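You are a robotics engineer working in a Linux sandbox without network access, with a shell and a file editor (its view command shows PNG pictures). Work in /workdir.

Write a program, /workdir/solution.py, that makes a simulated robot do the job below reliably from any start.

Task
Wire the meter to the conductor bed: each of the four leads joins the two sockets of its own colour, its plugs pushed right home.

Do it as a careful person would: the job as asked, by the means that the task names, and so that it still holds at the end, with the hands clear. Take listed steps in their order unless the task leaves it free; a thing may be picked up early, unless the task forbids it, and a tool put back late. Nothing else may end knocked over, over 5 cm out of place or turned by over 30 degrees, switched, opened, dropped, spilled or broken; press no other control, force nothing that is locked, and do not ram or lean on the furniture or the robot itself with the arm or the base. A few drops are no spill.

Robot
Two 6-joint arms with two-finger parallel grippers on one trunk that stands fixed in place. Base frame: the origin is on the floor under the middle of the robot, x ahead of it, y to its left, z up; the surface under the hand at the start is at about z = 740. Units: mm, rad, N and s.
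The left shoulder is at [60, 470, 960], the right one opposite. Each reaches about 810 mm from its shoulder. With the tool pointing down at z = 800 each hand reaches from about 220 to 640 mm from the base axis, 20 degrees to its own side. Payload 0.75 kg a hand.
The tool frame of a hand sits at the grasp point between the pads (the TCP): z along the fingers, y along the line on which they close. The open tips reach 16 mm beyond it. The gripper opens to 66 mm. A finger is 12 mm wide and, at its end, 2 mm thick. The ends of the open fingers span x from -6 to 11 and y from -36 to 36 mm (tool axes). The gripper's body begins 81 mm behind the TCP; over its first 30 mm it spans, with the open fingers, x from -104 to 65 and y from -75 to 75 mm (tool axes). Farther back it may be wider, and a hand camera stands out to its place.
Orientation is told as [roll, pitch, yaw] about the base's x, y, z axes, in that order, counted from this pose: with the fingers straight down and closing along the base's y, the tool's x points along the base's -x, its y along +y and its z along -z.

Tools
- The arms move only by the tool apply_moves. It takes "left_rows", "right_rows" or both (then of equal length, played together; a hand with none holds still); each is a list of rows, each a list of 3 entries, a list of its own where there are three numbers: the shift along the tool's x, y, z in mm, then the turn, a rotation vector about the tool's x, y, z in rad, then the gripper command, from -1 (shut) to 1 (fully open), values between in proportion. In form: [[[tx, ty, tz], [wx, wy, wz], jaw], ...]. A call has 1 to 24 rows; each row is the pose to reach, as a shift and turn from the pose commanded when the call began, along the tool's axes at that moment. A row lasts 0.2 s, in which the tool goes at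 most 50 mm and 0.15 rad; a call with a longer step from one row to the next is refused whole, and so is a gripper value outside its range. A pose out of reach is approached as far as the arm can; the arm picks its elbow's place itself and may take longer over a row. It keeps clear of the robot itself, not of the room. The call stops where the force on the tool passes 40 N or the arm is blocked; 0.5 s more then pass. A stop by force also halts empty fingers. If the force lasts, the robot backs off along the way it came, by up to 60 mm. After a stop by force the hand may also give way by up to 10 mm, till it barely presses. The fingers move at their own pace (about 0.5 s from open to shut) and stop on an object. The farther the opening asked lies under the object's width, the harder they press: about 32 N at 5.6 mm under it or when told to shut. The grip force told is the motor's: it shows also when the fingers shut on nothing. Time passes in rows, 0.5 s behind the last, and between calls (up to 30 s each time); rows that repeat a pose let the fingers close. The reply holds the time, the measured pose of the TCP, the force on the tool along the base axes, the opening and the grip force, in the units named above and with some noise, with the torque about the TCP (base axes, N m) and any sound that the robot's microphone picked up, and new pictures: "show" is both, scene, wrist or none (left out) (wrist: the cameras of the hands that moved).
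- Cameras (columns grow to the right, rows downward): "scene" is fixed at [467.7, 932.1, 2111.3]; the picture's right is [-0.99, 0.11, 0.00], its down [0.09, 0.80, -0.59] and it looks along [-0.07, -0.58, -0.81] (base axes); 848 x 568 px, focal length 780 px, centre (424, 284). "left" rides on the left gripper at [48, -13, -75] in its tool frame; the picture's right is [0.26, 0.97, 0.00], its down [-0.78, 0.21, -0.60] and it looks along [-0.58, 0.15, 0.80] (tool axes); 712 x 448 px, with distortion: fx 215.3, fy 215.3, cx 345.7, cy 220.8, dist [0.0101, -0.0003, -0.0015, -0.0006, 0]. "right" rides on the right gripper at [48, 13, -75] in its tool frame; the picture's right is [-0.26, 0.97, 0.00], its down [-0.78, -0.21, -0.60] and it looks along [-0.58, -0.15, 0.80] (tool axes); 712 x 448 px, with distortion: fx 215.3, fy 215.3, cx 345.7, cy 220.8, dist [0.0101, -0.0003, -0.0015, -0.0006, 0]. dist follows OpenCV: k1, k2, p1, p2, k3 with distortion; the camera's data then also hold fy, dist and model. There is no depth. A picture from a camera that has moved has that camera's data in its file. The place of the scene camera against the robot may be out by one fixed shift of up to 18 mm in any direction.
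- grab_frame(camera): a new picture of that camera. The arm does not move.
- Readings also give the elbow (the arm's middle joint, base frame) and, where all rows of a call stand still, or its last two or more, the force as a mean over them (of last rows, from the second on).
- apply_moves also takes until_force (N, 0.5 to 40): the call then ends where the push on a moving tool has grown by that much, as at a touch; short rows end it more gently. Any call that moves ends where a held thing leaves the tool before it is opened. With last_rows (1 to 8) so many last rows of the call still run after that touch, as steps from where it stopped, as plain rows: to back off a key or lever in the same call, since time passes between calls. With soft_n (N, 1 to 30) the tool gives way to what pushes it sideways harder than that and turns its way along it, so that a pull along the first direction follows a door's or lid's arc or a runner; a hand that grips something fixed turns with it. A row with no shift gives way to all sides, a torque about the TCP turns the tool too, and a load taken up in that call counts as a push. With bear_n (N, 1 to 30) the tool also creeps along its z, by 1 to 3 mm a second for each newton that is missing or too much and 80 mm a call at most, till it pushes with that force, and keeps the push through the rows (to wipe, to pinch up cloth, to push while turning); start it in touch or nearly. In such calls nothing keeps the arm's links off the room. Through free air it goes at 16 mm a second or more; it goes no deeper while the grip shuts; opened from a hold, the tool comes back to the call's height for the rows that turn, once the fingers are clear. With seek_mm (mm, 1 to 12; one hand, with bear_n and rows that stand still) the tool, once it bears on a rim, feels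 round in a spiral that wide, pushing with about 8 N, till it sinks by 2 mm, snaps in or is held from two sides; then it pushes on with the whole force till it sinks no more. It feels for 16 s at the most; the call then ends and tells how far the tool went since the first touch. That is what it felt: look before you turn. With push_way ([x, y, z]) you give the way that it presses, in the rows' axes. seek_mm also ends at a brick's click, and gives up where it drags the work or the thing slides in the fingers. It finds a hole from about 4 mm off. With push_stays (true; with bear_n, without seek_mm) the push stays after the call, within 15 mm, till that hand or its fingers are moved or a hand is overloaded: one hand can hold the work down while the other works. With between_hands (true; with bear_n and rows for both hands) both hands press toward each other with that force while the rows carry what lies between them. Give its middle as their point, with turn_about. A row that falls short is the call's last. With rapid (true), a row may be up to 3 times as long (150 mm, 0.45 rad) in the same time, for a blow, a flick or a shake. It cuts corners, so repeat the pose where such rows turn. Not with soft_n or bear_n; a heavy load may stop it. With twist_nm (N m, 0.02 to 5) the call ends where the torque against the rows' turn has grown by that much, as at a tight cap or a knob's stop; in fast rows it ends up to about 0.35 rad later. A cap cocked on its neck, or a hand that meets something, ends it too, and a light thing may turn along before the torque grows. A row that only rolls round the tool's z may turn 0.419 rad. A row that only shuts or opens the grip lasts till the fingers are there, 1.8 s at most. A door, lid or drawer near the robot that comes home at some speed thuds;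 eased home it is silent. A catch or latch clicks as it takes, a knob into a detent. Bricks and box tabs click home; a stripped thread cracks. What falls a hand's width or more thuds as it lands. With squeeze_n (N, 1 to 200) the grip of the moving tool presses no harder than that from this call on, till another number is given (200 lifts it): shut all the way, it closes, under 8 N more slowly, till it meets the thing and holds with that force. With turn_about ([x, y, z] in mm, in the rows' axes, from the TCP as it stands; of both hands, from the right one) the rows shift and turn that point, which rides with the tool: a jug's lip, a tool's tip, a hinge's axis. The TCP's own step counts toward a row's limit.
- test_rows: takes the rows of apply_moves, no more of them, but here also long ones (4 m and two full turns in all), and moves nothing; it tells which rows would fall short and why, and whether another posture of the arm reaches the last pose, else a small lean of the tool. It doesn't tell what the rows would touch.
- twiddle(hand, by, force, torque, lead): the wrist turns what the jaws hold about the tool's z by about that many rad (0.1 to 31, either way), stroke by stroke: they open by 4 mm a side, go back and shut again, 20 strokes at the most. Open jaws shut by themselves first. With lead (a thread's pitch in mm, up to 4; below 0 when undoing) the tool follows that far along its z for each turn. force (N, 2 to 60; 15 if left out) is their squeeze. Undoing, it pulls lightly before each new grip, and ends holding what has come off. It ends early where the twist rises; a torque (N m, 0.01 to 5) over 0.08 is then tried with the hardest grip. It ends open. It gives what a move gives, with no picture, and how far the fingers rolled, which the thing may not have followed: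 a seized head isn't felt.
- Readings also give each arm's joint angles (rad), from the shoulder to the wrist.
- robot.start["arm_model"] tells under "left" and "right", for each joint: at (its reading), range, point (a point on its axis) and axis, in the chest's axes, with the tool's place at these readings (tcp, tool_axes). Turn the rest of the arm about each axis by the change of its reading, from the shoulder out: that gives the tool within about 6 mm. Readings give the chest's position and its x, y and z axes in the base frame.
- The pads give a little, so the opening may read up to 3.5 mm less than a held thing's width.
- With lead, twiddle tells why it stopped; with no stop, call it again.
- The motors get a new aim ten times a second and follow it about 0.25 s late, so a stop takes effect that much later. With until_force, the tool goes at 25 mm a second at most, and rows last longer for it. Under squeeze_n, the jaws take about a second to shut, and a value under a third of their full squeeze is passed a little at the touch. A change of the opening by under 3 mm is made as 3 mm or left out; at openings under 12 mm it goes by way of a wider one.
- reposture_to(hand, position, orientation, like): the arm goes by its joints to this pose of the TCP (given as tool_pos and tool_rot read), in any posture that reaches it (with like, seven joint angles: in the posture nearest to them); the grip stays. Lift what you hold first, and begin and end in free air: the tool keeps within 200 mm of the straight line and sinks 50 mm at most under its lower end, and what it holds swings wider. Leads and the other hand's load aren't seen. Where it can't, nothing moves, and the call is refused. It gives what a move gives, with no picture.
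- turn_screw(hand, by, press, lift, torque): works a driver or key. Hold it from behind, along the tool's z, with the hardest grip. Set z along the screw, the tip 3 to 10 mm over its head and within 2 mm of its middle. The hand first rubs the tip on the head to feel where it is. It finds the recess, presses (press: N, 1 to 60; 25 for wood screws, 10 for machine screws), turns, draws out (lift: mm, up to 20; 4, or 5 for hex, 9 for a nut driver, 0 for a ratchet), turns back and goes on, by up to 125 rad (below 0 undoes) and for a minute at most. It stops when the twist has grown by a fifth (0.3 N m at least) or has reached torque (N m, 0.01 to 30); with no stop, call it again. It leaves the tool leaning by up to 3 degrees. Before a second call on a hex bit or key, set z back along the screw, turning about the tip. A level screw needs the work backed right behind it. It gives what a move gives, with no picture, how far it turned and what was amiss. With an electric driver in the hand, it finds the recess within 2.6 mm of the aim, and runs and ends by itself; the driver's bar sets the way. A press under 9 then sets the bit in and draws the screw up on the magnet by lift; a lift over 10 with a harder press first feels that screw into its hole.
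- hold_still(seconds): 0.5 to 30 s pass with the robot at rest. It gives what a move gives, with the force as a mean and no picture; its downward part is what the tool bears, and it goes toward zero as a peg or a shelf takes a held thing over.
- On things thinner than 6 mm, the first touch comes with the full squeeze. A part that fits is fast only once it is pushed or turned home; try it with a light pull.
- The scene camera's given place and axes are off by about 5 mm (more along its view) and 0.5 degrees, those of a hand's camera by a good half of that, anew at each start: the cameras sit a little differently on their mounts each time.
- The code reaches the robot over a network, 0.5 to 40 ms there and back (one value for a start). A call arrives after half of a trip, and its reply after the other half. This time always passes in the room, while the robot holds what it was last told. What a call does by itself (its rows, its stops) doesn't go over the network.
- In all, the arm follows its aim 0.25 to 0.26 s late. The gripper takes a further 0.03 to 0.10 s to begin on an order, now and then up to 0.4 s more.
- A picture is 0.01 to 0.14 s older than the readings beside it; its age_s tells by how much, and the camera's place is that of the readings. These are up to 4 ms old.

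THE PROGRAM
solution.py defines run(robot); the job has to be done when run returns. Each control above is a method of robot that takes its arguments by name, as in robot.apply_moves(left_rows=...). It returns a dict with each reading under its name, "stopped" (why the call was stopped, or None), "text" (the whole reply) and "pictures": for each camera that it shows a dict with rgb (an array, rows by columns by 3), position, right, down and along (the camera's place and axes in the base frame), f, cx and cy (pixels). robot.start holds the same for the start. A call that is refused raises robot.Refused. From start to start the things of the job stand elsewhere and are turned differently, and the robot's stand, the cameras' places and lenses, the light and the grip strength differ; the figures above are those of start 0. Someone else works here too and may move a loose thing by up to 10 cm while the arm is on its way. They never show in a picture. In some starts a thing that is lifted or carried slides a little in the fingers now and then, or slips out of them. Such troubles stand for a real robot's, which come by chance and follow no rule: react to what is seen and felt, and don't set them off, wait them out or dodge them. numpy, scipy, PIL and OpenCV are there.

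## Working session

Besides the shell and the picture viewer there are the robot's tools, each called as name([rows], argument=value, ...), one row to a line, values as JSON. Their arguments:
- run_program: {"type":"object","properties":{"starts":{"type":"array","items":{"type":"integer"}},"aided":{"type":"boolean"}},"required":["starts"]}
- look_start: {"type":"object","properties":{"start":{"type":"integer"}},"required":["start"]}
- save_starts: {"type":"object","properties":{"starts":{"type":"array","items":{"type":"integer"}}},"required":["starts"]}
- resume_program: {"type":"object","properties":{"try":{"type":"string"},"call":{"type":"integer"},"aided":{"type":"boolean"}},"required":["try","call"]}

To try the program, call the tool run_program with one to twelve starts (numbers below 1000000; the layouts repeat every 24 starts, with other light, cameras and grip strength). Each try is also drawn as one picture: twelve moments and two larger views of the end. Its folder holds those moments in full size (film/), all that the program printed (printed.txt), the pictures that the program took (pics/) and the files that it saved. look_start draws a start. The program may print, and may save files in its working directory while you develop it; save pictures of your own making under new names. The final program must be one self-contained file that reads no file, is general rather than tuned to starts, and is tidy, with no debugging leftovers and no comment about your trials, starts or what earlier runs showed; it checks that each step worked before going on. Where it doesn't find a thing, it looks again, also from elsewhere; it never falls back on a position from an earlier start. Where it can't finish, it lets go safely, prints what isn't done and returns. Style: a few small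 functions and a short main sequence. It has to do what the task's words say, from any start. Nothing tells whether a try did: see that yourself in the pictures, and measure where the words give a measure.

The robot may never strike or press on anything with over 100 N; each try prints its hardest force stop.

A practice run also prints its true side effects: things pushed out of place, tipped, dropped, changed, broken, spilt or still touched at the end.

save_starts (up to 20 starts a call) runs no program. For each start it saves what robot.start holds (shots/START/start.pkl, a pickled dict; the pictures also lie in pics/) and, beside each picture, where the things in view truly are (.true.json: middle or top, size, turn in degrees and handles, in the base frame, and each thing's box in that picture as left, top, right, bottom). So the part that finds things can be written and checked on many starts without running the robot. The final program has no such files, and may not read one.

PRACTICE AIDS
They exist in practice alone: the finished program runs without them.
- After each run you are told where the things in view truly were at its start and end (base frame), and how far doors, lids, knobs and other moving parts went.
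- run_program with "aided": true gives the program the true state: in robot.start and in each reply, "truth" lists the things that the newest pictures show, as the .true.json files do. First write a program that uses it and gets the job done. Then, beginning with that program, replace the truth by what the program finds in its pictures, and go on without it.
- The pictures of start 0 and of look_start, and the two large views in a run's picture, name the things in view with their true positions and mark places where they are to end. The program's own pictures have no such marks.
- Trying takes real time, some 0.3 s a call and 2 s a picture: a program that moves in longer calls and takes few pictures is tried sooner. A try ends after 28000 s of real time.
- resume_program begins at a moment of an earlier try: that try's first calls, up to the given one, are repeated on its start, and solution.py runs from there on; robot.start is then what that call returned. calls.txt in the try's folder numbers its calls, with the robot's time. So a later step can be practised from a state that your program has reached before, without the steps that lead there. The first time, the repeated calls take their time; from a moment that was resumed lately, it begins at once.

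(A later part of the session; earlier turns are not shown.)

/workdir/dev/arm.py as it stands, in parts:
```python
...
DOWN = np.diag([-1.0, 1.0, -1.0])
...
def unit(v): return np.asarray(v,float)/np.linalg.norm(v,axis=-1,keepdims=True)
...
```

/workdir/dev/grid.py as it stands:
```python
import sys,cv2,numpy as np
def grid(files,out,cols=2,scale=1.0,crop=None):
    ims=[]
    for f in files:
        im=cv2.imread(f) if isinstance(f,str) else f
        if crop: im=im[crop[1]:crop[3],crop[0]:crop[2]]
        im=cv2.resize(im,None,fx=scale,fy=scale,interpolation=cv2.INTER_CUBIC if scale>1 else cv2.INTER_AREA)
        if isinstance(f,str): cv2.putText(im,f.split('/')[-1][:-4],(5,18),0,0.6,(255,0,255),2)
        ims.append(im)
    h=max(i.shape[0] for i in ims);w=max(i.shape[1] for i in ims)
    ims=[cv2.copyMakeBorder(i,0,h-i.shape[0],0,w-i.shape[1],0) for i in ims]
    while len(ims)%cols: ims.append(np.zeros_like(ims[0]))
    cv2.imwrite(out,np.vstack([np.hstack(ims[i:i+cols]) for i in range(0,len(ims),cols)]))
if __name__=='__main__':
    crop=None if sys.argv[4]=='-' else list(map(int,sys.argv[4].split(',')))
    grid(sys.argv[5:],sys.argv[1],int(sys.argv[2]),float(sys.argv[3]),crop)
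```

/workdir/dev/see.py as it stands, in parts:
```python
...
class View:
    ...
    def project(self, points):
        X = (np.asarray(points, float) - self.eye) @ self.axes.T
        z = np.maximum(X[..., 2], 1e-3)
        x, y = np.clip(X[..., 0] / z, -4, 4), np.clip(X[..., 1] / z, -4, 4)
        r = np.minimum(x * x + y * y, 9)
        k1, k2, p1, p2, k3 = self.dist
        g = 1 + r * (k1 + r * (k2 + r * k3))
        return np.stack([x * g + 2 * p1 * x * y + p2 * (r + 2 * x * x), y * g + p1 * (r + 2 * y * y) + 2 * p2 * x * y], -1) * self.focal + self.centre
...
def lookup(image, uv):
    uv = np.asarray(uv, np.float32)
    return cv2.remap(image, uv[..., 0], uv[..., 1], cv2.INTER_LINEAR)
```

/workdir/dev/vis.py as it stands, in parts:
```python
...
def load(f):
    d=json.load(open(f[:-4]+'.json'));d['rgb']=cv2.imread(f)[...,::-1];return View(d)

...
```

View /workdir/view/a.png

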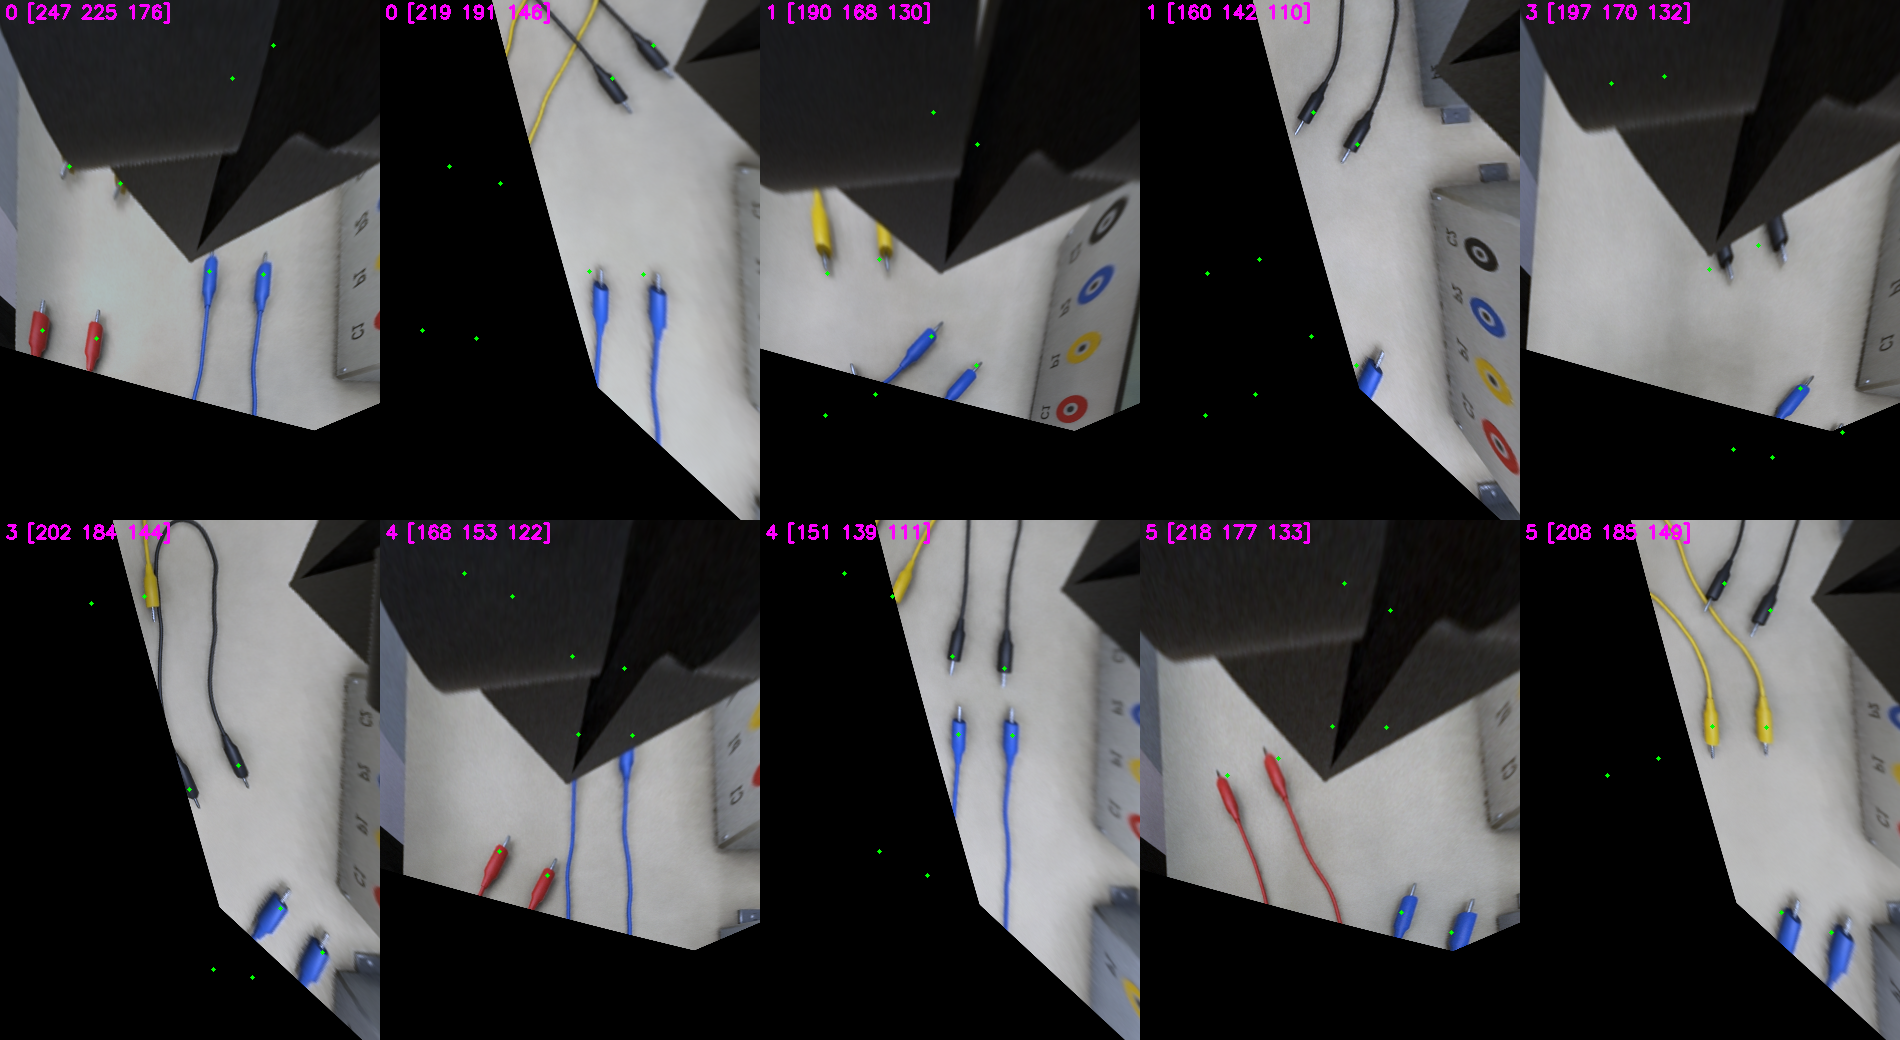

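```bash
cd /workdir; cat >> dev/see.py <<'E'
def find_edges(view, image, points, outward, reach):
    """Where the image falls most steeply across a model's outline: places, normals and steepness."""
    uv = view.project(points)
    along = unit(view.project(points + 0.1 * np.cross(unit(points - view.eye), outward)) - uv)
    normal = along[:, ::-1] * [-1, 1]
    normal *= np.sign(((view.project(points + 0.1 * outward) - uv) * normal).sum(1))[:, None]
    steps = np.arange(-reach - 3, reach + 3.1, 0.25)
    line = uv[:, None] + steps[:, None] * normal[:, None]
    cut = sum(lookup(image, line + k * along[:, None]) for k in (-1, 0, 1)) / 3
    fall = -4 * ndimage.gaussian_filter1d(cut, 3, axis=1, order=1)
    rows, best = np.arange(len(uv)), np.argmax(fall[:, 12:-12], 1) + 12
    a, b, c = (fall[rows, best + k] for k in (-1, 0, 1))
    shift = steps[best] + 0.25 * np.clip(0.5 * (a - c) / np.minimum(a - 2 * b + c, -1e-6), -1, 1)
    return uv + shift[:, None] * normal, normal, b
E
cat > dev/t2.py <<'E'
exec(open('dev/arm.py').read()+open('dev/see.py').read())
import sys;sys.path.insert(0,'dev')
from grid import grid
np.set_printoptions(precision=2,suppress=True,linewidth=200)
V=[]
for st in range(24):
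    S=pickle.load(open(f'shots/{st}/start.pkl','rb'))
    for side in('left','right'):
        v=View(S['pictures'][side]);R=Rotation.from_euler('xyz',S[side+'_tool_rot']).as_matrix()@DOWN
        v.eye=R.T@(v.eye-S[side+'_tool_pos']);v.axes=v.axes@R;v.dark=-np.minimum(v.tone.mean(2),0.6);V.append(v)
def model(g):
    L=[((g[0],0,16),(g[1],0,-24),(-1,0,0),np.linspace(.08,.95,10)),((g[2],g[3],16),(g[4],g[5],-4),(0.5,1,1),np.linspace(.15,.95,10)),((g[0],0,16),(g[2],0,16),(0,0,1),np.linspace(.3,.7,3))]
    P=[];N=[]
    for s in(-1,1):
        for a,b,n,t in L:
            a,b=np.array(a,float),np.array(b,float);P.append((a+t[:,None]*(b-a)+[0,33,0])*[1,s,1]);N.append(np.tile(np.array(n)*[1,s,1],(len(t),1)))
    P=np.vstack(P);N=np.vstack(N).astype(float);D=np.vstack([np.tile(unit(np.array(b,float)-a)*[1,s,1],(len(t),1)) for s in(-1,1) for a,b,n,t in L])
    return P,N,D
def normals(v,P,N,D,off):
    M=unit(np.cross(D,P+off-v.eye));return M*np.sign((M*N).sum(1))[:,None]
x=np.r_[-2,-19,7.7,2,13,12,np.zeros(len(V)*3)]
for reach in(16,8,4,2):
    P,N,D=model(x[:6]);E=[]
    for i,v in enumerate(V):
        off=x[6+3*i:9+3*i];E.append(find_edges(v,v.dark,P+off,normals(v,P,N,D,off),reach))
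    def res(x):
        P,_,_=model(x[:6]);O=x[6:].reshape(-1,3)
        return np.concatenate([((v.project(P+O[i])-E[i][0])*E[i][1]).sum(1) for i,v in enumerate(V)]+[O.ravel()*0.05])
    r=least_squares(res,x,loss='cauchy',f_scale=reach/6,max_nfev=15);x=r.x;print(x[:6],np.median(abs(r.fun)))
O=x[6:].reshape(-1,2,3);print(O.mean(0),O.std(0),abs(O).max(0));print(np.median(r.fun[:46*48].reshape(48,46),0))
ims=[]
for i in (0,1,22,23):
    v=V[i];im=cv2.resize(v.rgb[120:330,170:530,::-1].astype(np.uint8),None,fx=2,fy=2)
    for u in v.project(model(x[:6])[0]+x[6+3*i:9+3*i]): cv2.circle(im,tuple(((u-[170,120])*2+.5).astype(int).tolist()),2,(0,255,0),-1)
    ims.append(im)
grid(ims,'view/a.png',2,1)
E
python3 dev/t2.py
```

```text
[-1.07 -6.96  8.65 -0.78 12.73  7.16] 0.47149526958078114
[-1.34 -8.89  8.46  0.51 12.69  8.67] 0.264680842941199
[-1.23 -9.28  8.49  0.67 12.59  9.19] 0.22158480069365127
[-1.13 -9.39  8.48  0.85 12.64  9.23] 0.1800139175472614
[[-0.45 -0.07 -0.92]
 [ 0.4   0.31  0.37]] [[3.06 1.75 3.55]
 [1.92 2.16 3.31]] [[6.29 4.17 8.18]
 [4.49 4.85 8.14]]
[-0.27 -0.15 -0.1  -0.04  0.1   0.22  0.43  0.22  0.87  1.06  0.02  0.04 -0.02 -0.06 -0.07  0.01  0.   -0.04  0.02 -0.02 -0.14 -0.2  -0.23 -0.09  0.03  0.01  0.02  0.14  0.11  0.18  0.6   0.42  0.36
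  0.04 -0.03  0.02 -0.03 -0.01 -0.    0.01 -0.01  0.    0.03 -0.07 -0.12 -0.17]
```

View /workdir/view/a.png

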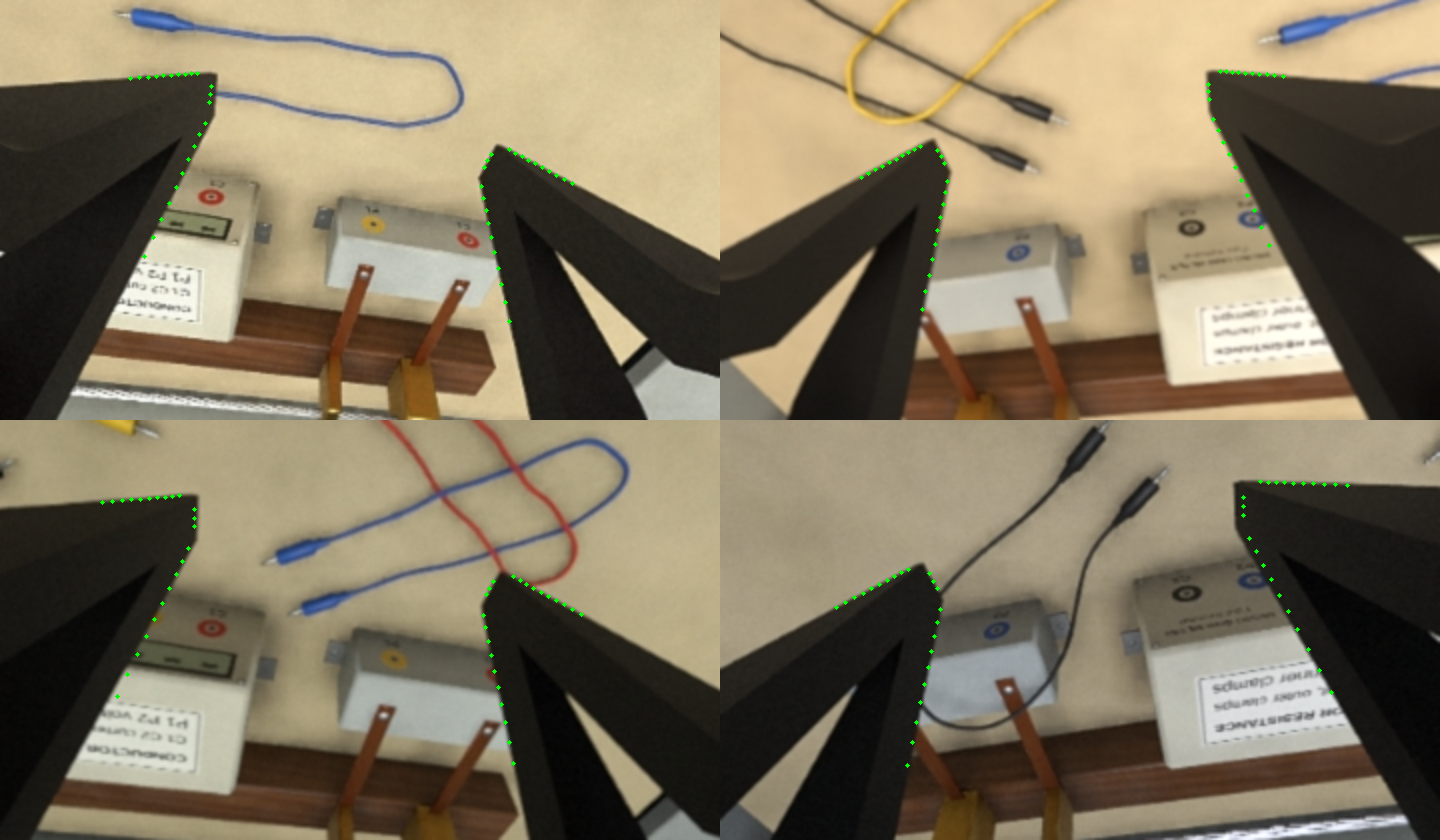

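```bash
cd /workdir && ls -la . dev runs && cat dev/arm.py dev/see.py
```

```text
.:
total 44
drwxr-xr-x  8 agent agent 4096 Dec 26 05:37 .
drwxr-xr-x 22 root  root  4096 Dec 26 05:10 ..
drwxr-xr-x  2 agent agent 4096 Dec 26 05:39 dev
drwxr-xr-x  2 agent agent 4096 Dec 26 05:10 pics
drwxr-xr-x 20 agent agent 4096 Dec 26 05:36 runs
drwxr-xr-x 26 agent agent 4096 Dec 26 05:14 shots
-rw-r--r--  1 agent agent 4672 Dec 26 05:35 solution.py
drwxr-xr-x  3 agent agent 4096 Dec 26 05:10 start0
drwxr-xr-x  2 agent agent 4096 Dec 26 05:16 view

dev:
total 64
drwxr-xr-x 2 agent agent 4096 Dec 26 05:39 .
drwxr-xr-x 8 agent agent 4096 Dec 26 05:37 ..
-rw-r--r-- 1 agent agent 3931 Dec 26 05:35 arm.py
-rw-r--r-- 1 agent agent 1277 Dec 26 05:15 base.py
-rw-r--r-- 1 agent agent 1041 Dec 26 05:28 geo.py
-rw-r--r-- 1 agent agent  914 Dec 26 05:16 grid.py
-rw-r--r-- 1 agent agent 1199 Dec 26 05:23 id1.py
-rw-r--r-- 1 agent agent 1132 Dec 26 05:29 id2.py
-rw-r--r-- 1 agent agent 1355 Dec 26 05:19 kin.py
-rw-r--r-- 1 agent agent  791 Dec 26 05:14 mont.py
-rw-r--r-- 1 agent agent 2005 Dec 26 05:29 prof.py
-rw-r--r-- 1 agent agent 3094 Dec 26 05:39 see.py
-rw-r--r-- 1 agent agent  861 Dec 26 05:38 t1.py
-rw-r--r-- 1 agent agent 2106 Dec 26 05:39 t2.py
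-rw-r--r-- 1 agent agent  852 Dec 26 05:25 tri.py
-rw-r--r-- 1 agent agent 2982 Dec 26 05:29 vis.py

runs:
total 80
drwxr-xr-x 20 agent agent 4096 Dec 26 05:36 .
drwxr-xr-x  8 agent agent 4096 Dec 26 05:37 ..
drwxr-xr-x  3 agent agent 4096 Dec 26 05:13 002_start1
drwxr-xr-x  4 agent agent 4096 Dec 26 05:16 004_start0
drwxr-xr-x  4 agent agent 4096 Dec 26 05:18 005_start0
drwxr-xr-x  4 agent agent 4096 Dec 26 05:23 006_start0
drwxr-xr-x  4 agent agent 4096 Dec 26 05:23 006_start3
drwxr-xr-x  4 agent agent 4096 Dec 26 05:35 007_start3
drwxr-xr-x  4 agent agent 4096 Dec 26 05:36 008_start0
drwxr-xr-x  4 agent agent 4096 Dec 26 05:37 008_start1
drwxr-xr-x  4 agent agent 4096 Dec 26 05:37 008_start10
drwxr-xr-x  4 agent agent 4096 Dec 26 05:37 008_start11
drwxr-xr-x  4 agent agent 4096 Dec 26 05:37 008_start2
drwxr-xr-x  4 agent agent 4096 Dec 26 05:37 008_start3
drwxr-xr-x  4 agent agent 4096 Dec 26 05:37 008_start4
drwxr-xr-x  4 agent agent 4096 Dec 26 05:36 008_start5
drwxr-xr-x  4 agent agent 4096 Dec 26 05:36 008_start6
drwxr-xr-x  4 agent agent 4096 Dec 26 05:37 008_start7
drwxr-xr-x  4 agent agent 4096 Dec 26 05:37 008_start8
drwxr-xr-x  4 agent agent 4096 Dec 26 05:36 008_start9
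import numpy as np, cv2, pickle
from scipy.spatial.transform import Rotation
from scipy.optimize import least_squares
DOWN = np.diag([-1.0, 1.0, -1.0])
JOINTS = [0, 1, 3, 4, 5, 6]
FRICTION = np.array([2.0, 15.0, 8.0, 3.0, 4.5, 4.0]) / 1000
def unit(v): return np.asarray(v,float)/np.linalg.norm(v,axis=-1,keepdims=True)
def turn(v): return Rotation.from_rotvec(v).as_matrix()
def turn_of(R): return Rotation.from_matrix(R).as_rotvec()
def hand_axes(yaw, lean=0.0, roll=0.0):
    return Rotation.from_euler('yxz',[-lean,roll,yaw]).as_matrix()@DOWN
class Arm:
    def __init__(self, robot, side):
        self.robot, self.side = robot, side
        self.sign = 1 if side == 'left' else -1
        m = robot.start['arm_model'][side]; chest=np.array(robot.start['chest position'])
        self.zero = np.array(m['at'])[JOINTS]
        self.points = np.array(m['point'])[JOINTS] + chest
        self.axes = unit(np.array(m['axis'])[JOINTS])
        self.range = np.array(m['range'])[JOINTS]
        self.tcp = np.array(m['tcp']) + chest
        self.tool = Rotation.from_matrix(np.array(m['tool_axes']).T).as_matrix()
        self.note(robot.start)
        self.jaw = robot.start[side+'_width']
        self.aim = self.q - 0.6*self.lag(self.q, np.zeros(6))
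    def note(self, reply):
        self.reply = reply
        self.p = np.array(reply[self.side+'_tool_pos'],float)
        self.R = Rotation.from_euler('xyz',reply[self.side+'_tool_rot']).as_matrix()@DOWN
        self.q = self.solve(self.p,self.R,np.array(reply[self.side+'_joint angles'])[JOINTS])[0]
        self.width = reply[self.side+'_width']
    def pose(self, q):
        R, t, axes, points = np.eye(3), np.zeros(3), [], []
        for step, axis, point in zip(turn(self.axes*(q-self.zero)[:,None]), self.axes, self.points):
            axes.append(R@axis); points.append(R@point+t)
            t, R = R@(point-step@point)+t, R@step
        p = R@self.tcp+t
        return p, R@self.tool, np.vstack([np.cross(axes, p-np.array(points)).T, np.transpose(axes)])
    def solve(self, p, R, q):
        q = np.array(q,float); weight=np.array([1,1,1,200,200,200.])
        for _ in range(40):
            at, axes, J = self.pose(q)
            miss = np.r_[p-at, turn_of(R@axes.T)]*weight
            if np.linalg.norm(miss) < 0.01: break
            J = J*weight[:,None]
            step = np.linalg.solve(J.T@J+np.eye(6), J.T@miss)
            q = np.clip(q+step*min(1,0.3/abs(step).max()), *self.range.T)
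        return q, np.linalg.norm(miss)
    def lag(self, q, way):
        out = np.linalg.norm((self.pose(q)[0]-self.points[0])[:2])
        sag = np.array([0, 0.027+5e-5*(out-450), 0,0,0,0])
        return sag - way*FRICTION
    def send(self, aims, **options):
        for k in range(0,len(aims),24):
            p0,R0,_ = self.pose(self.aim); rows=[]
            for a in aims[k:k+24]:
                p,R,_ = self.pose(a)
                rows.append([(R0.T@(p-p0)).tolist(), turn_of(R0.T@R).tolist(), self.jaw/33-1])
            last=k+24>=len(aims)
            self.note(self.robot.apply_moves(**{self.side+'_rows':rows},**(options if last else {})))
            self.aim=a
        return self.reply
    def go(self, p, R, step=22, hold=0, **options):
        p=np.array(p,float)
        w = turn_of(R@self.R.T)
        n = int(np.ceil(max(np.linalg.norm(p-self.p)/step, np.linalg.norm(w)/0.09, 1)))
        q, held, aim, aims, way = self.q, self.q.copy(), self.aim.copy(), [], np.zeros(6)
        for k in range(1,n+1):
            q,miss = self.solve(self.p+(p-self.p)*k/n, turn(w*k/n)@self.R, q)
            moves = (abs(q-held) > 0.0012) | ((q-held)*way>0)
            way = np.where(moves, np.sign(q-held), way)
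            held = np.where(moves,q,held)
            aim = np.where(moves, q-self.lag(q,way), aim)
            aims.append(aim)
        self.send(aims+[aim]*hold, **options)
        self.aim = self.aim+0.6*(self.q-held)
        return self.reply
from scipy import ndimage
from scipy.special import ndtr
TABLE = 740.0
COLOURS = ("blue", "black", "red", "yellow")
FINGER = np.array([(x, out, z) for x, z, outs in [(-2, 16, (0, 2)), (8, 16, (0, 2)), (-27, -40, (0, 27)), (20, -20, (0, 20)), (27, -38, (0, 32)), (20, -60, (0, 36)), (-20, -60, (0, 36))] for out in outs], float)
class View:
    def __init__(self, picture):
        self.rgb = np.asarray(picture["rgb"], np.float32)
        self.eye = np.array(picture["position"], float)
        self.axes = Rotation.from_matrix(np.array([picture[k] for k in ("right", "down", "along")], float)).as_matrix()
        self.focal = np.array([picture["f"], picture.get("fy", picture["f"])])
        self.centre = np.array([picture["cx"], picture["cy"]])
        self.dist = np.array(picture.get("dist", np.zeros(5)), float)
        x, y = np.meshgrid(np.arange(230, 500, 3.0), np.arange(-500, 500, 3.0))
        seen = self.sample(self.rgb, np.stack([x, y, 0 * x + TABLE], -1)).reshape(-1, 3)
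        light = seen.sum(1)
        self.table = np.median(seen[light > 0.75 * np.percentile(light[light > 0], 95)], 0)
        self.tone = (self.rgb / self.table).astype(np.float32)
    def project(self, points):
        X = (np.asarray(points, float) - self.eye) @ self.axes.T
        z = np.maximum(X[..., 2], 1e-3)
        x, y = np.clip(X[..., 0] / z, -4, 4), np.clip(X[..., 1] / z, -4, 4)
        r = np.minimum(x * x + y * y, 9)
        k1, k2, p1, p2, k3 = self.dist
        g = 1 + r * (k1 + r * (k2 + r * k3))
        return np.stack([x * g + 2 * p1 * x * y + p2 * (r + 2 * x * x), y * g + p1 * (r + 2 * y * y) + 2 * p2 * x * y], -1) * self.focal + self.centre
    def rays(self, uv):
        uv = np.asarray(uv, float)
        xy = cv2.undistortPoints(((uv - self.centre) / self.focal).reshape(-1, 1, 2), np.eye(3), self.dist).reshape(uv.shape)
        return unit(np.concatenate([xy, np.ones_like(xy[..., :1])], -1) @ self.axes)
    def sample(self, image, points):
        return lookup(image, self.project(points))
def lookup(image, uv):
    uv = np.asarray(uv, np.float32)
    return cv2.remap(image, uv[..., 0], uv[..., 1], cv2.INTER_LINEAR)
def find_edges(view, image, points, outward, reach):
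    """Where the image falls most steeply across a model's outline: places, normals and steepness."""
    uv = view.project(points)
    along = unit(view.project(points + 0.1 * np.cross(unit(points - view.eye), outward)) - uv)
    normal = along[:, ::-1] * [-1, 1]
    normal *= np.sign(((view.project(points + 0.1 * outward) - uv) * normal).sum(1))[:, None]
    steps = np.arange(-reach - 3, reach + 3.1, 0.25)
    line = uv[:, None] + steps[:, None] * normal[:, None]
    cut = sum(lookup(image, line + k * along[:, None]) for k in (-1, 0, 1)) / 3
    fall = -4 * ndimage.gaussian_filter1d(cut, 3, axis=1, order=1)
    rows, best = np.arange(len(uv)), np.argmax(fall[:, 12:-12], 1) + 12
    a, b, c = (fall[rows, best + k] for k in (-1, 0, 1))
    shift = steps[best] + 0.25 * np.clip(0.5 * (a - c) / np.minimum(a - 2 * b + c, -1e-6), -1, 1)
    return uv + shift[:, None] * normal, normal, b
```

```bash
cd /workdir && cat dev/t2.py dev/prof.py dev/vis.py dev/grid.py && tail -40 solution.py
```

```text
exec(open('dev/arm.py').read()+open('dev/see.py').read())
import sys;sys.path.insert(0,'dev')
from grid import grid
np.set_printoptions(precision=2,suppress=True,linewidth=200)
V=[]
for st in range(24):
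    S=pickle.load(open(f'shots/{st}/start.pkl','rb'))
    for side in('left','right'):
        v=View(S['pictures'][side]);R=Rotation.from_euler('xyz',S[side+'_tool_rot']).as_matrix()@DOWN
        v.eye=R.T@(v.eye-S[side+'_tool_pos']);v.axes=v.axes@R;v.dark=-np.minimum(v.tone.mean(2),0.6);V.append(v)
def model(g):
    L=[((g[0],0,16),(g[1],0,-24),(-1,0,0),np.linspace(.08,.95,10)),((g[2],g[3],16),(g[4],g[5],-4),(0.5,1,1),np.linspace(.15,.95,10)),((g[0],0,16),(g[2],0,16),(0,0,1),np.linspace(.3,.7,3))]
    P=[];N=[]
    for s in(-1,1):
        for a,b,n,t in L:
            a,b=np.array(a,float),np.array(b,float);P.append((a+t[:,None]*(b-a)+[0,33,0])*[1,s,1]);N.append(np.tile(np.array(n)*[1,s,1],(len(t),1)))
    P=np.vstack(P);N=np.vstack(N).astype(float);D=np.vstack([np.tile(unit(np.array(b,float)-a)*[1,s,1],(len(t),1)) for s in(-1,1) for a,b,n,t in L])
    return P,N,D
def normals(v,P,N,D,off):
    M=unit(np.cross(D,P+off-v.eye));return M*np.sign((M*N).sum(1))[:,None]
x=np.r_[-2,-19,7.7,2,13,12,np.zeros(len(V)*3)]
for reach in(16,8,4,2):
    P,N,D=model(x[:6]);E=[]
    for i,v in enumerate(V):
        off=x[6+3*i:9+3*i];E.append(find_edges(v,v.dark,P+off,normals(v,P,N,D,off),reach))
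    def res(x):
        P,_,_=model(x[:6]);O=x[6:].reshape(-1,3)
        return np.concatenate([((v.project(P+O[i])-E[i][0])*E[i][1]).sum(1) for i,v in enumerate(V)]+[O.ravel()*0.05])
    r=least_squares(res,x,loss='cauchy',f_scale=reach/6,max_nfev=15);x=r.x;print(x[:6],np.median(abs(r.fun)))
O=x[6:].reshape(-1,2,3);print(O.mean(0),O.std(0),abs(O).max(0));print(np.median(r.fun[:46*48].reshape(48,46),0))
ims=[]
for i in (0,1,22,23):
    v=V[i];im=cv2.resize(v.rgb[120:330,170:530,::-1].astype(np.uint8),None,fx=2,fy=2)
    for u in v.project(model(x[:6])[0]+x[6+3*i:9+3*i]): cv2.circle(im,tuple(((u-[170,120])*2+.5).astype(int).tolist()),2,(0,255,0),-1)
    ims.append(im)
grid(ims,'view/a.png',2,1)
import sys;sys.path.insert(0,'dev')
from vis import *
from grid import grid
np.set_printoptions(precision=2,suppress=True,linewidth=200)
A='runs/004_start0/pics/%03d_left.png';B='runs/005_start0/pics/%03d_left.png'
items=[(A%4,(248,40),(341,62)),(A%4,(268,130),(331,142)),(A%6,(258,83),(343,102)),(A%7,(248,18),(352,42)),(A%7,(260,145),(336,157)),(A%12,(349,190),(373,104)),(B%14,(347,218),(373,122)),(B%6,(346,200),(372,112)),(B%19,(252,137),(331,144)),(B%20,(247,133),(338,136))]
V=[load(f) for f,_,_ in items]
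def onz(v,uv,z=746.5):
    d=v.rays(np.array(uv,float));return v.c+d*(z-v.c[2])/d[2]
X=[];F=[]
for v,(f,a,b) in zip(V,items):
    p,q=onz(v,a),onz(v,b);print(p,np.linalg.norm(p-q));d=unit(p-q);X.append([*p,np.arctan2(d[1],d[0]),0])
    t=unit(np.median(v.rgb[:150].reshape(-1,3),0));w=np.array([50,85,170.]);w=unit(w-(w@t)*t);F.append((v.rgb@w).astype(np.float32))
x=np.r_[26,30,4.3,42,3,np.ravel(X)]
def prof(x): return [(0,6.5),(-x[0],6.5),(-x[1],x[2]),(-x[3],x[4])]
def ax(y): return np.array([np.cos(y[3])*np.cos(y[4]),np.sin(y[3])*np.cos(y[4]),np.sin(y[4])])
for reach in (6,4,3,2,2):
    E=[]
    for i,v in enumerate(V):
        y=x[5+5*i:10+5*i];E.append(edges(v,F[i],*outline(v.c,y[:3],ax(y),prof(x)),reach))
    def res(x):
        o=[[(x[3]-42)*5]]
        for i,v in enumerate(V):
            y=x[5+5*i:10+5*i];P,_=outline(v.c,y[:3],ax(y),prof(x));o.append(((v.project(P)-E[i][0])*E[i][1]).sum(-1));o.append([y[4]*10])
        return np.concatenate(o)
    r=least_squares(res,x,loss='soft_l1',f_scale=.3);x=r.x;print(x[:5],np.median(abs(r.fun)))
ims=[]
for i,v in enumerate(V):
    y=x[5+5*i:10+5*i];print(y[:3],np.degrees(y[3:]))
    e1,e2=across(ax(y),v.c-y[:3])
    S,Rr=np.meshgrid(np.arange(-55,25,.1),np.arange(-10,10,.1))
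    im=v.sample(v.project(y[:3]+S[...,None]*ax(y)+Rr[...,None]*e2)).astype(np.uint8)[...,::-1].copy()
    for s in range(-50,25,5): cv2.line(im,((s+55)*10,0),((s+55)*10,25 if s%10 else 200),(255,0,255),1)
    ims.append(im)
grid(ims,'view/a.png',2,1)
import numpy as np, cv2, json
from scipy.optimize import least_squares
from scipy.special import ndtr
from kin import *
def unit(v): return np.asarray(v,float)/np.linalg.norm(v,axis=-1,keepdims=True)
class View:
    def __init__(s,pic):
        s.rgb=np.asarray(pic['rgb']).astype(np.float32)
        s.c=np.array(pic['position'],float)
        s.M=Rot.from_matrix(np.array([pic['right'],pic['down'],pic['along']],float)).as_matrix()
        s.f=np.array([pic['f'],pic.get('fy',pic['f'])]);s.o=np.array([pic['cx'],pic['cy']])
        s.k=np.array(pic.get('dist',np.zeros(5)),float)
    def project(s,P):
        X=(np.asarray(P,float)-s.c)@s.M.T
        z=np.maximum(X[...,2],1e-3);x=X[...,0]/z;y=X[...,1]/z;r=np.minimum(x*x+y*y,9)
        k1,k2,p1,p2,k3=s.k;g=1+r*(k1+r*(k2+r*k3))
        return np.stack([x*g+2*p1*x*y+p2*(r+2*x*x),y*g+p1*(r+2*y*y)+2*p2*x*y],-1)*s.f+s.o
    def rays(s,uv):
        uv=np.asarray(uv,float);K=np.array([[s.f[0],0,s.o[0]],[0,s.f[1],s.o[1]],[0,0,1]])
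        xy=cv2.undistortPoints(uv.reshape(-1,1,2),K,s.k).reshape(uv.shape)
        return unit(np.concatenate([xy,np.ones_like(xy[...,:1])],-1)@s.M)
    def sample(s,uv,img=None):
        uv=np.asarray(uv,np.float32)
        return cv2.remap(s.rgb if img is None else img,uv[...,0],uv[...,1],cv2.INTER_LINEAR,borderMode=cv2.BORDER_CONSTANT)
def load(f):
    d=json.load(open(f[:-4]+'.json'));d['rgb']=cv2.imread(f)[...,::-1];return View(d)

def across(a,hint):
    e1=unit(hint-(hint@a)*a);return e1,np.cross(a,e1)
def outline(eye,p,a,prof):
    """points on the silhouette, and points a little inside of it"""
    e1,e2=across(a,eye-p);rho=(eye-p)@e1;ahead=(eye-p)@a
    s=[];r=[];k=[]
    for (s0,r0),(s1,r1),n in zip(prof,prof[1:],(12,3,5)):
        t=(np.arange(n)+.7)/(n+.4)
        s+=list(s0+(s1-s0)*t);r+=list(r0+(r1-r0)*t);k+=[(r1-r0)/(s1-s0)]*n
    s,r,k=map(np.array,(s,r,k))
    c=np.clip((r+k*(ahead-s))/rho,-1,1);sn=np.sqrt(1-c*c)
    s,r,k,c=[np.tile(x,2) for x in (s,r,k,c)];sn=np.r_[sn,-sn]
    rad=c[:,None]*e1+sn[:,None]*e2
    P=p+s[:,None]*a+r[:,None]*rad;N=rad-k[:,None]*a
    ph=np.radians([-55,-45,-35,-25,25,35,45,55])+(0 if ahead<0 else np.pi)
    rad=np.cos(ph)[:,None]*e1+np.sin(ph)[:,None]*e2
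    Q=p+prof[0][1]*rad;T=np.cross(a,rad);M=unit(np.cross(T,Q-eye));M*=np.sign(M@a)[:,None]
    return np.vstack([P,Q]),unit(np.vstack([N,M]))
def edges(view,feat,P,N,reach):
    u=view.project(P);d=view.rays(u);T=np.cross(d,N)
    t=unit(view.project(P+0.1*T)-u);n=np.stack([-t[:,1],t[:,0]],-1)
    n*=np.sign(((view.project(P+0.1*N)-u)*n).sum(-1))[:,None]
    x=np.arange(-reach-3,reach+3.01,.25)
    pr=sum(view.sample(u[:,None]+x[None,:,None]*n[:,None]+o*t[:,None],feat) for o in(-1,0,1))/3
    from scipy.ndimage import gaussian_filter1d
    g=-gaussian_filter1d(pr,3,axis=1,order=1)*4
    i=np.argmax(g[:,12:-12],1)+12;j=np.arange(len(u))
    a,b,c=g[j,i-1],g[j,i],g[j,i+1]
    off=x[i]+0.25*np.clip(0.5*(a-c)/np.minimum(a-2*b+c,-1e-6),-1,1)
    return u+off[:,None]*n,n,b
import sys,cv2,numpy as np
def grid(files,out,cols=2,scale=1.0,crop=None):
    ims=[]
    for f in files:
        im=cv2.imread(f) if isinstance(f,str) else f
        if crop: im=im[crop[1]:crop[3],crop[0]:crop[2]]
        im=cv2.resize(im,None,fx=scale,fy=scale,interpolation=cv2.INTER_CUBIC if scale>1 else cv2.INTER_AREA)
        if isinstance(f,str): cv2.putText(im,f.split('/')[-1][:-4],(5,18),0,0.6,(255,0,255),2)
        ims.append(im)
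    h=max(i.shape[0] for i in ims);w=max(i.shape[1] for i in ims)
    ims=[cv2.copyMakeBorder(i,0,h-i.shape[0],0,w-i.shape[1],0) for i in ims]
    while len(ims)%cols: ims.append(np.zeros_like(ims[0]))
    cv2.imwrite(out,np.vstack([np.hstack(ims[i:i+cols]) for i in range(0,len(ims),cols)]))
if __name__=='__main__':
    crop=None if sys.argv[4]=='-' else list(map(int,sys.argv[4].split(',')))
    grid(sys.argv[5:],sys.argv[1],int(sys.argv[2]),float(sys.argv[3]),crop)
        sag = np.array([0, 0.027+5e-5*(out-450), 0,0,0,0])
        return sag - way*FRICTION
    def send(self, aims, **options):
        for k in range(0,len(aims),24):
            p0,R0,_ = self.pose(self.aim); rows=[]
            for a in aims[k:k+24]:
                p,R,_ = self.pose(a)
                rows.append([(R0.T@(p-p0)).tolist(), turn_of(R0.T@R).tolist(), self.jaw/33-1])
            last=k+24>=len(aims)
            self.note(self.robot.apply_moves(**{self.side+'_rows':rows},**(options if last else {})))
            self.aim=a
        return self.reply
    def go(self, p, R, step=22, hold=0, **options):
        p=np.array(p,float)
        w = turn_of(R@self.R.T)
        n = int(np.ceil(max(np.linalg.norm(p-self.p)/step, np.linalg.norm(w)/0.09, 1)))
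        q, held, aim, aims, way = self.q, self.q.copy(), self.aim.copy(), [], np.zeros(6)
        for k in range(1,n+1):
            q,miss = self.solve(self.p+(p-self.p)*k/n, turn(w*k/n)@self.R, q)
            moves = (abs(q-held) > 0.0012) | ((q-held)*way>0)
            way = np.where(moves, np.sign(q-held), way)
            held = np.where(moves,q,held)
            aim = np.where(moves, q-self.lag(q,way), aim)
            aims.append(aim)
        self.send(aims+[aim]*hold, **options)
        self.aim = self.aim+0.6*(self.q-held)
        return self.reply
def run(robot):
    np.set_printoptions(precision=1,suppress=True,linewidth=200)
    arms=[Arm(robot,'left'),Arm(robot,'right')];log=[]
    for a in arms: a.jaw=0;a.go([320,a.sign*340,960],hand_axes(0))
    for a in arms:
        s=a.sign
        for p,yaw,lean,jaw in [((300,170,890),0,0,0),((350,170,900),0,20,0),((400,170,890),0,40,0),((430,270,830),0,25,66),((430,60,820),0,25,66),((350,100,850),-90,25,0)]:
            a.jaw=jaw;p=np.array(p)*[1,s,1]
            r=a.go(p,hand_axes(np.radians(yaw*s),np.radians(lean)),hold=1,show='wrist')
            print(a.side,p,a.p-p,np.round(a.q,2).tolist(),r['stopped'])
            log.append((a.side,r))
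        a.go([320,a.sign*340,960],hand_axes(0))
    pickle.dump(log,open('log.pkl','wb'))
```

```bash
cd /workdir && ls runs/008_start0/pics | head -30; python3 dev/grid.py view/a.png 2 1.0 - $(ls runs/008_start0/pics/*left.png | head -7 | tail -6)
```

```text
000_left.json
000_left.png
000_right.json
000_right.png
000_scene.json
000_scene.png
004_left.json
004_left.png
005_left.json
005_left.png
006_left.json
006_left.png
008_left.json
008_left.png
009_left.json
009_left.png
010_left.json
010_left.png
013_right.json
013_right.png
015_right.json
015_right.png
016_right.json
016_right.png
017_right.json
017_right.png
019_right.json
019_right.png
020_right.json
020_right.png
```

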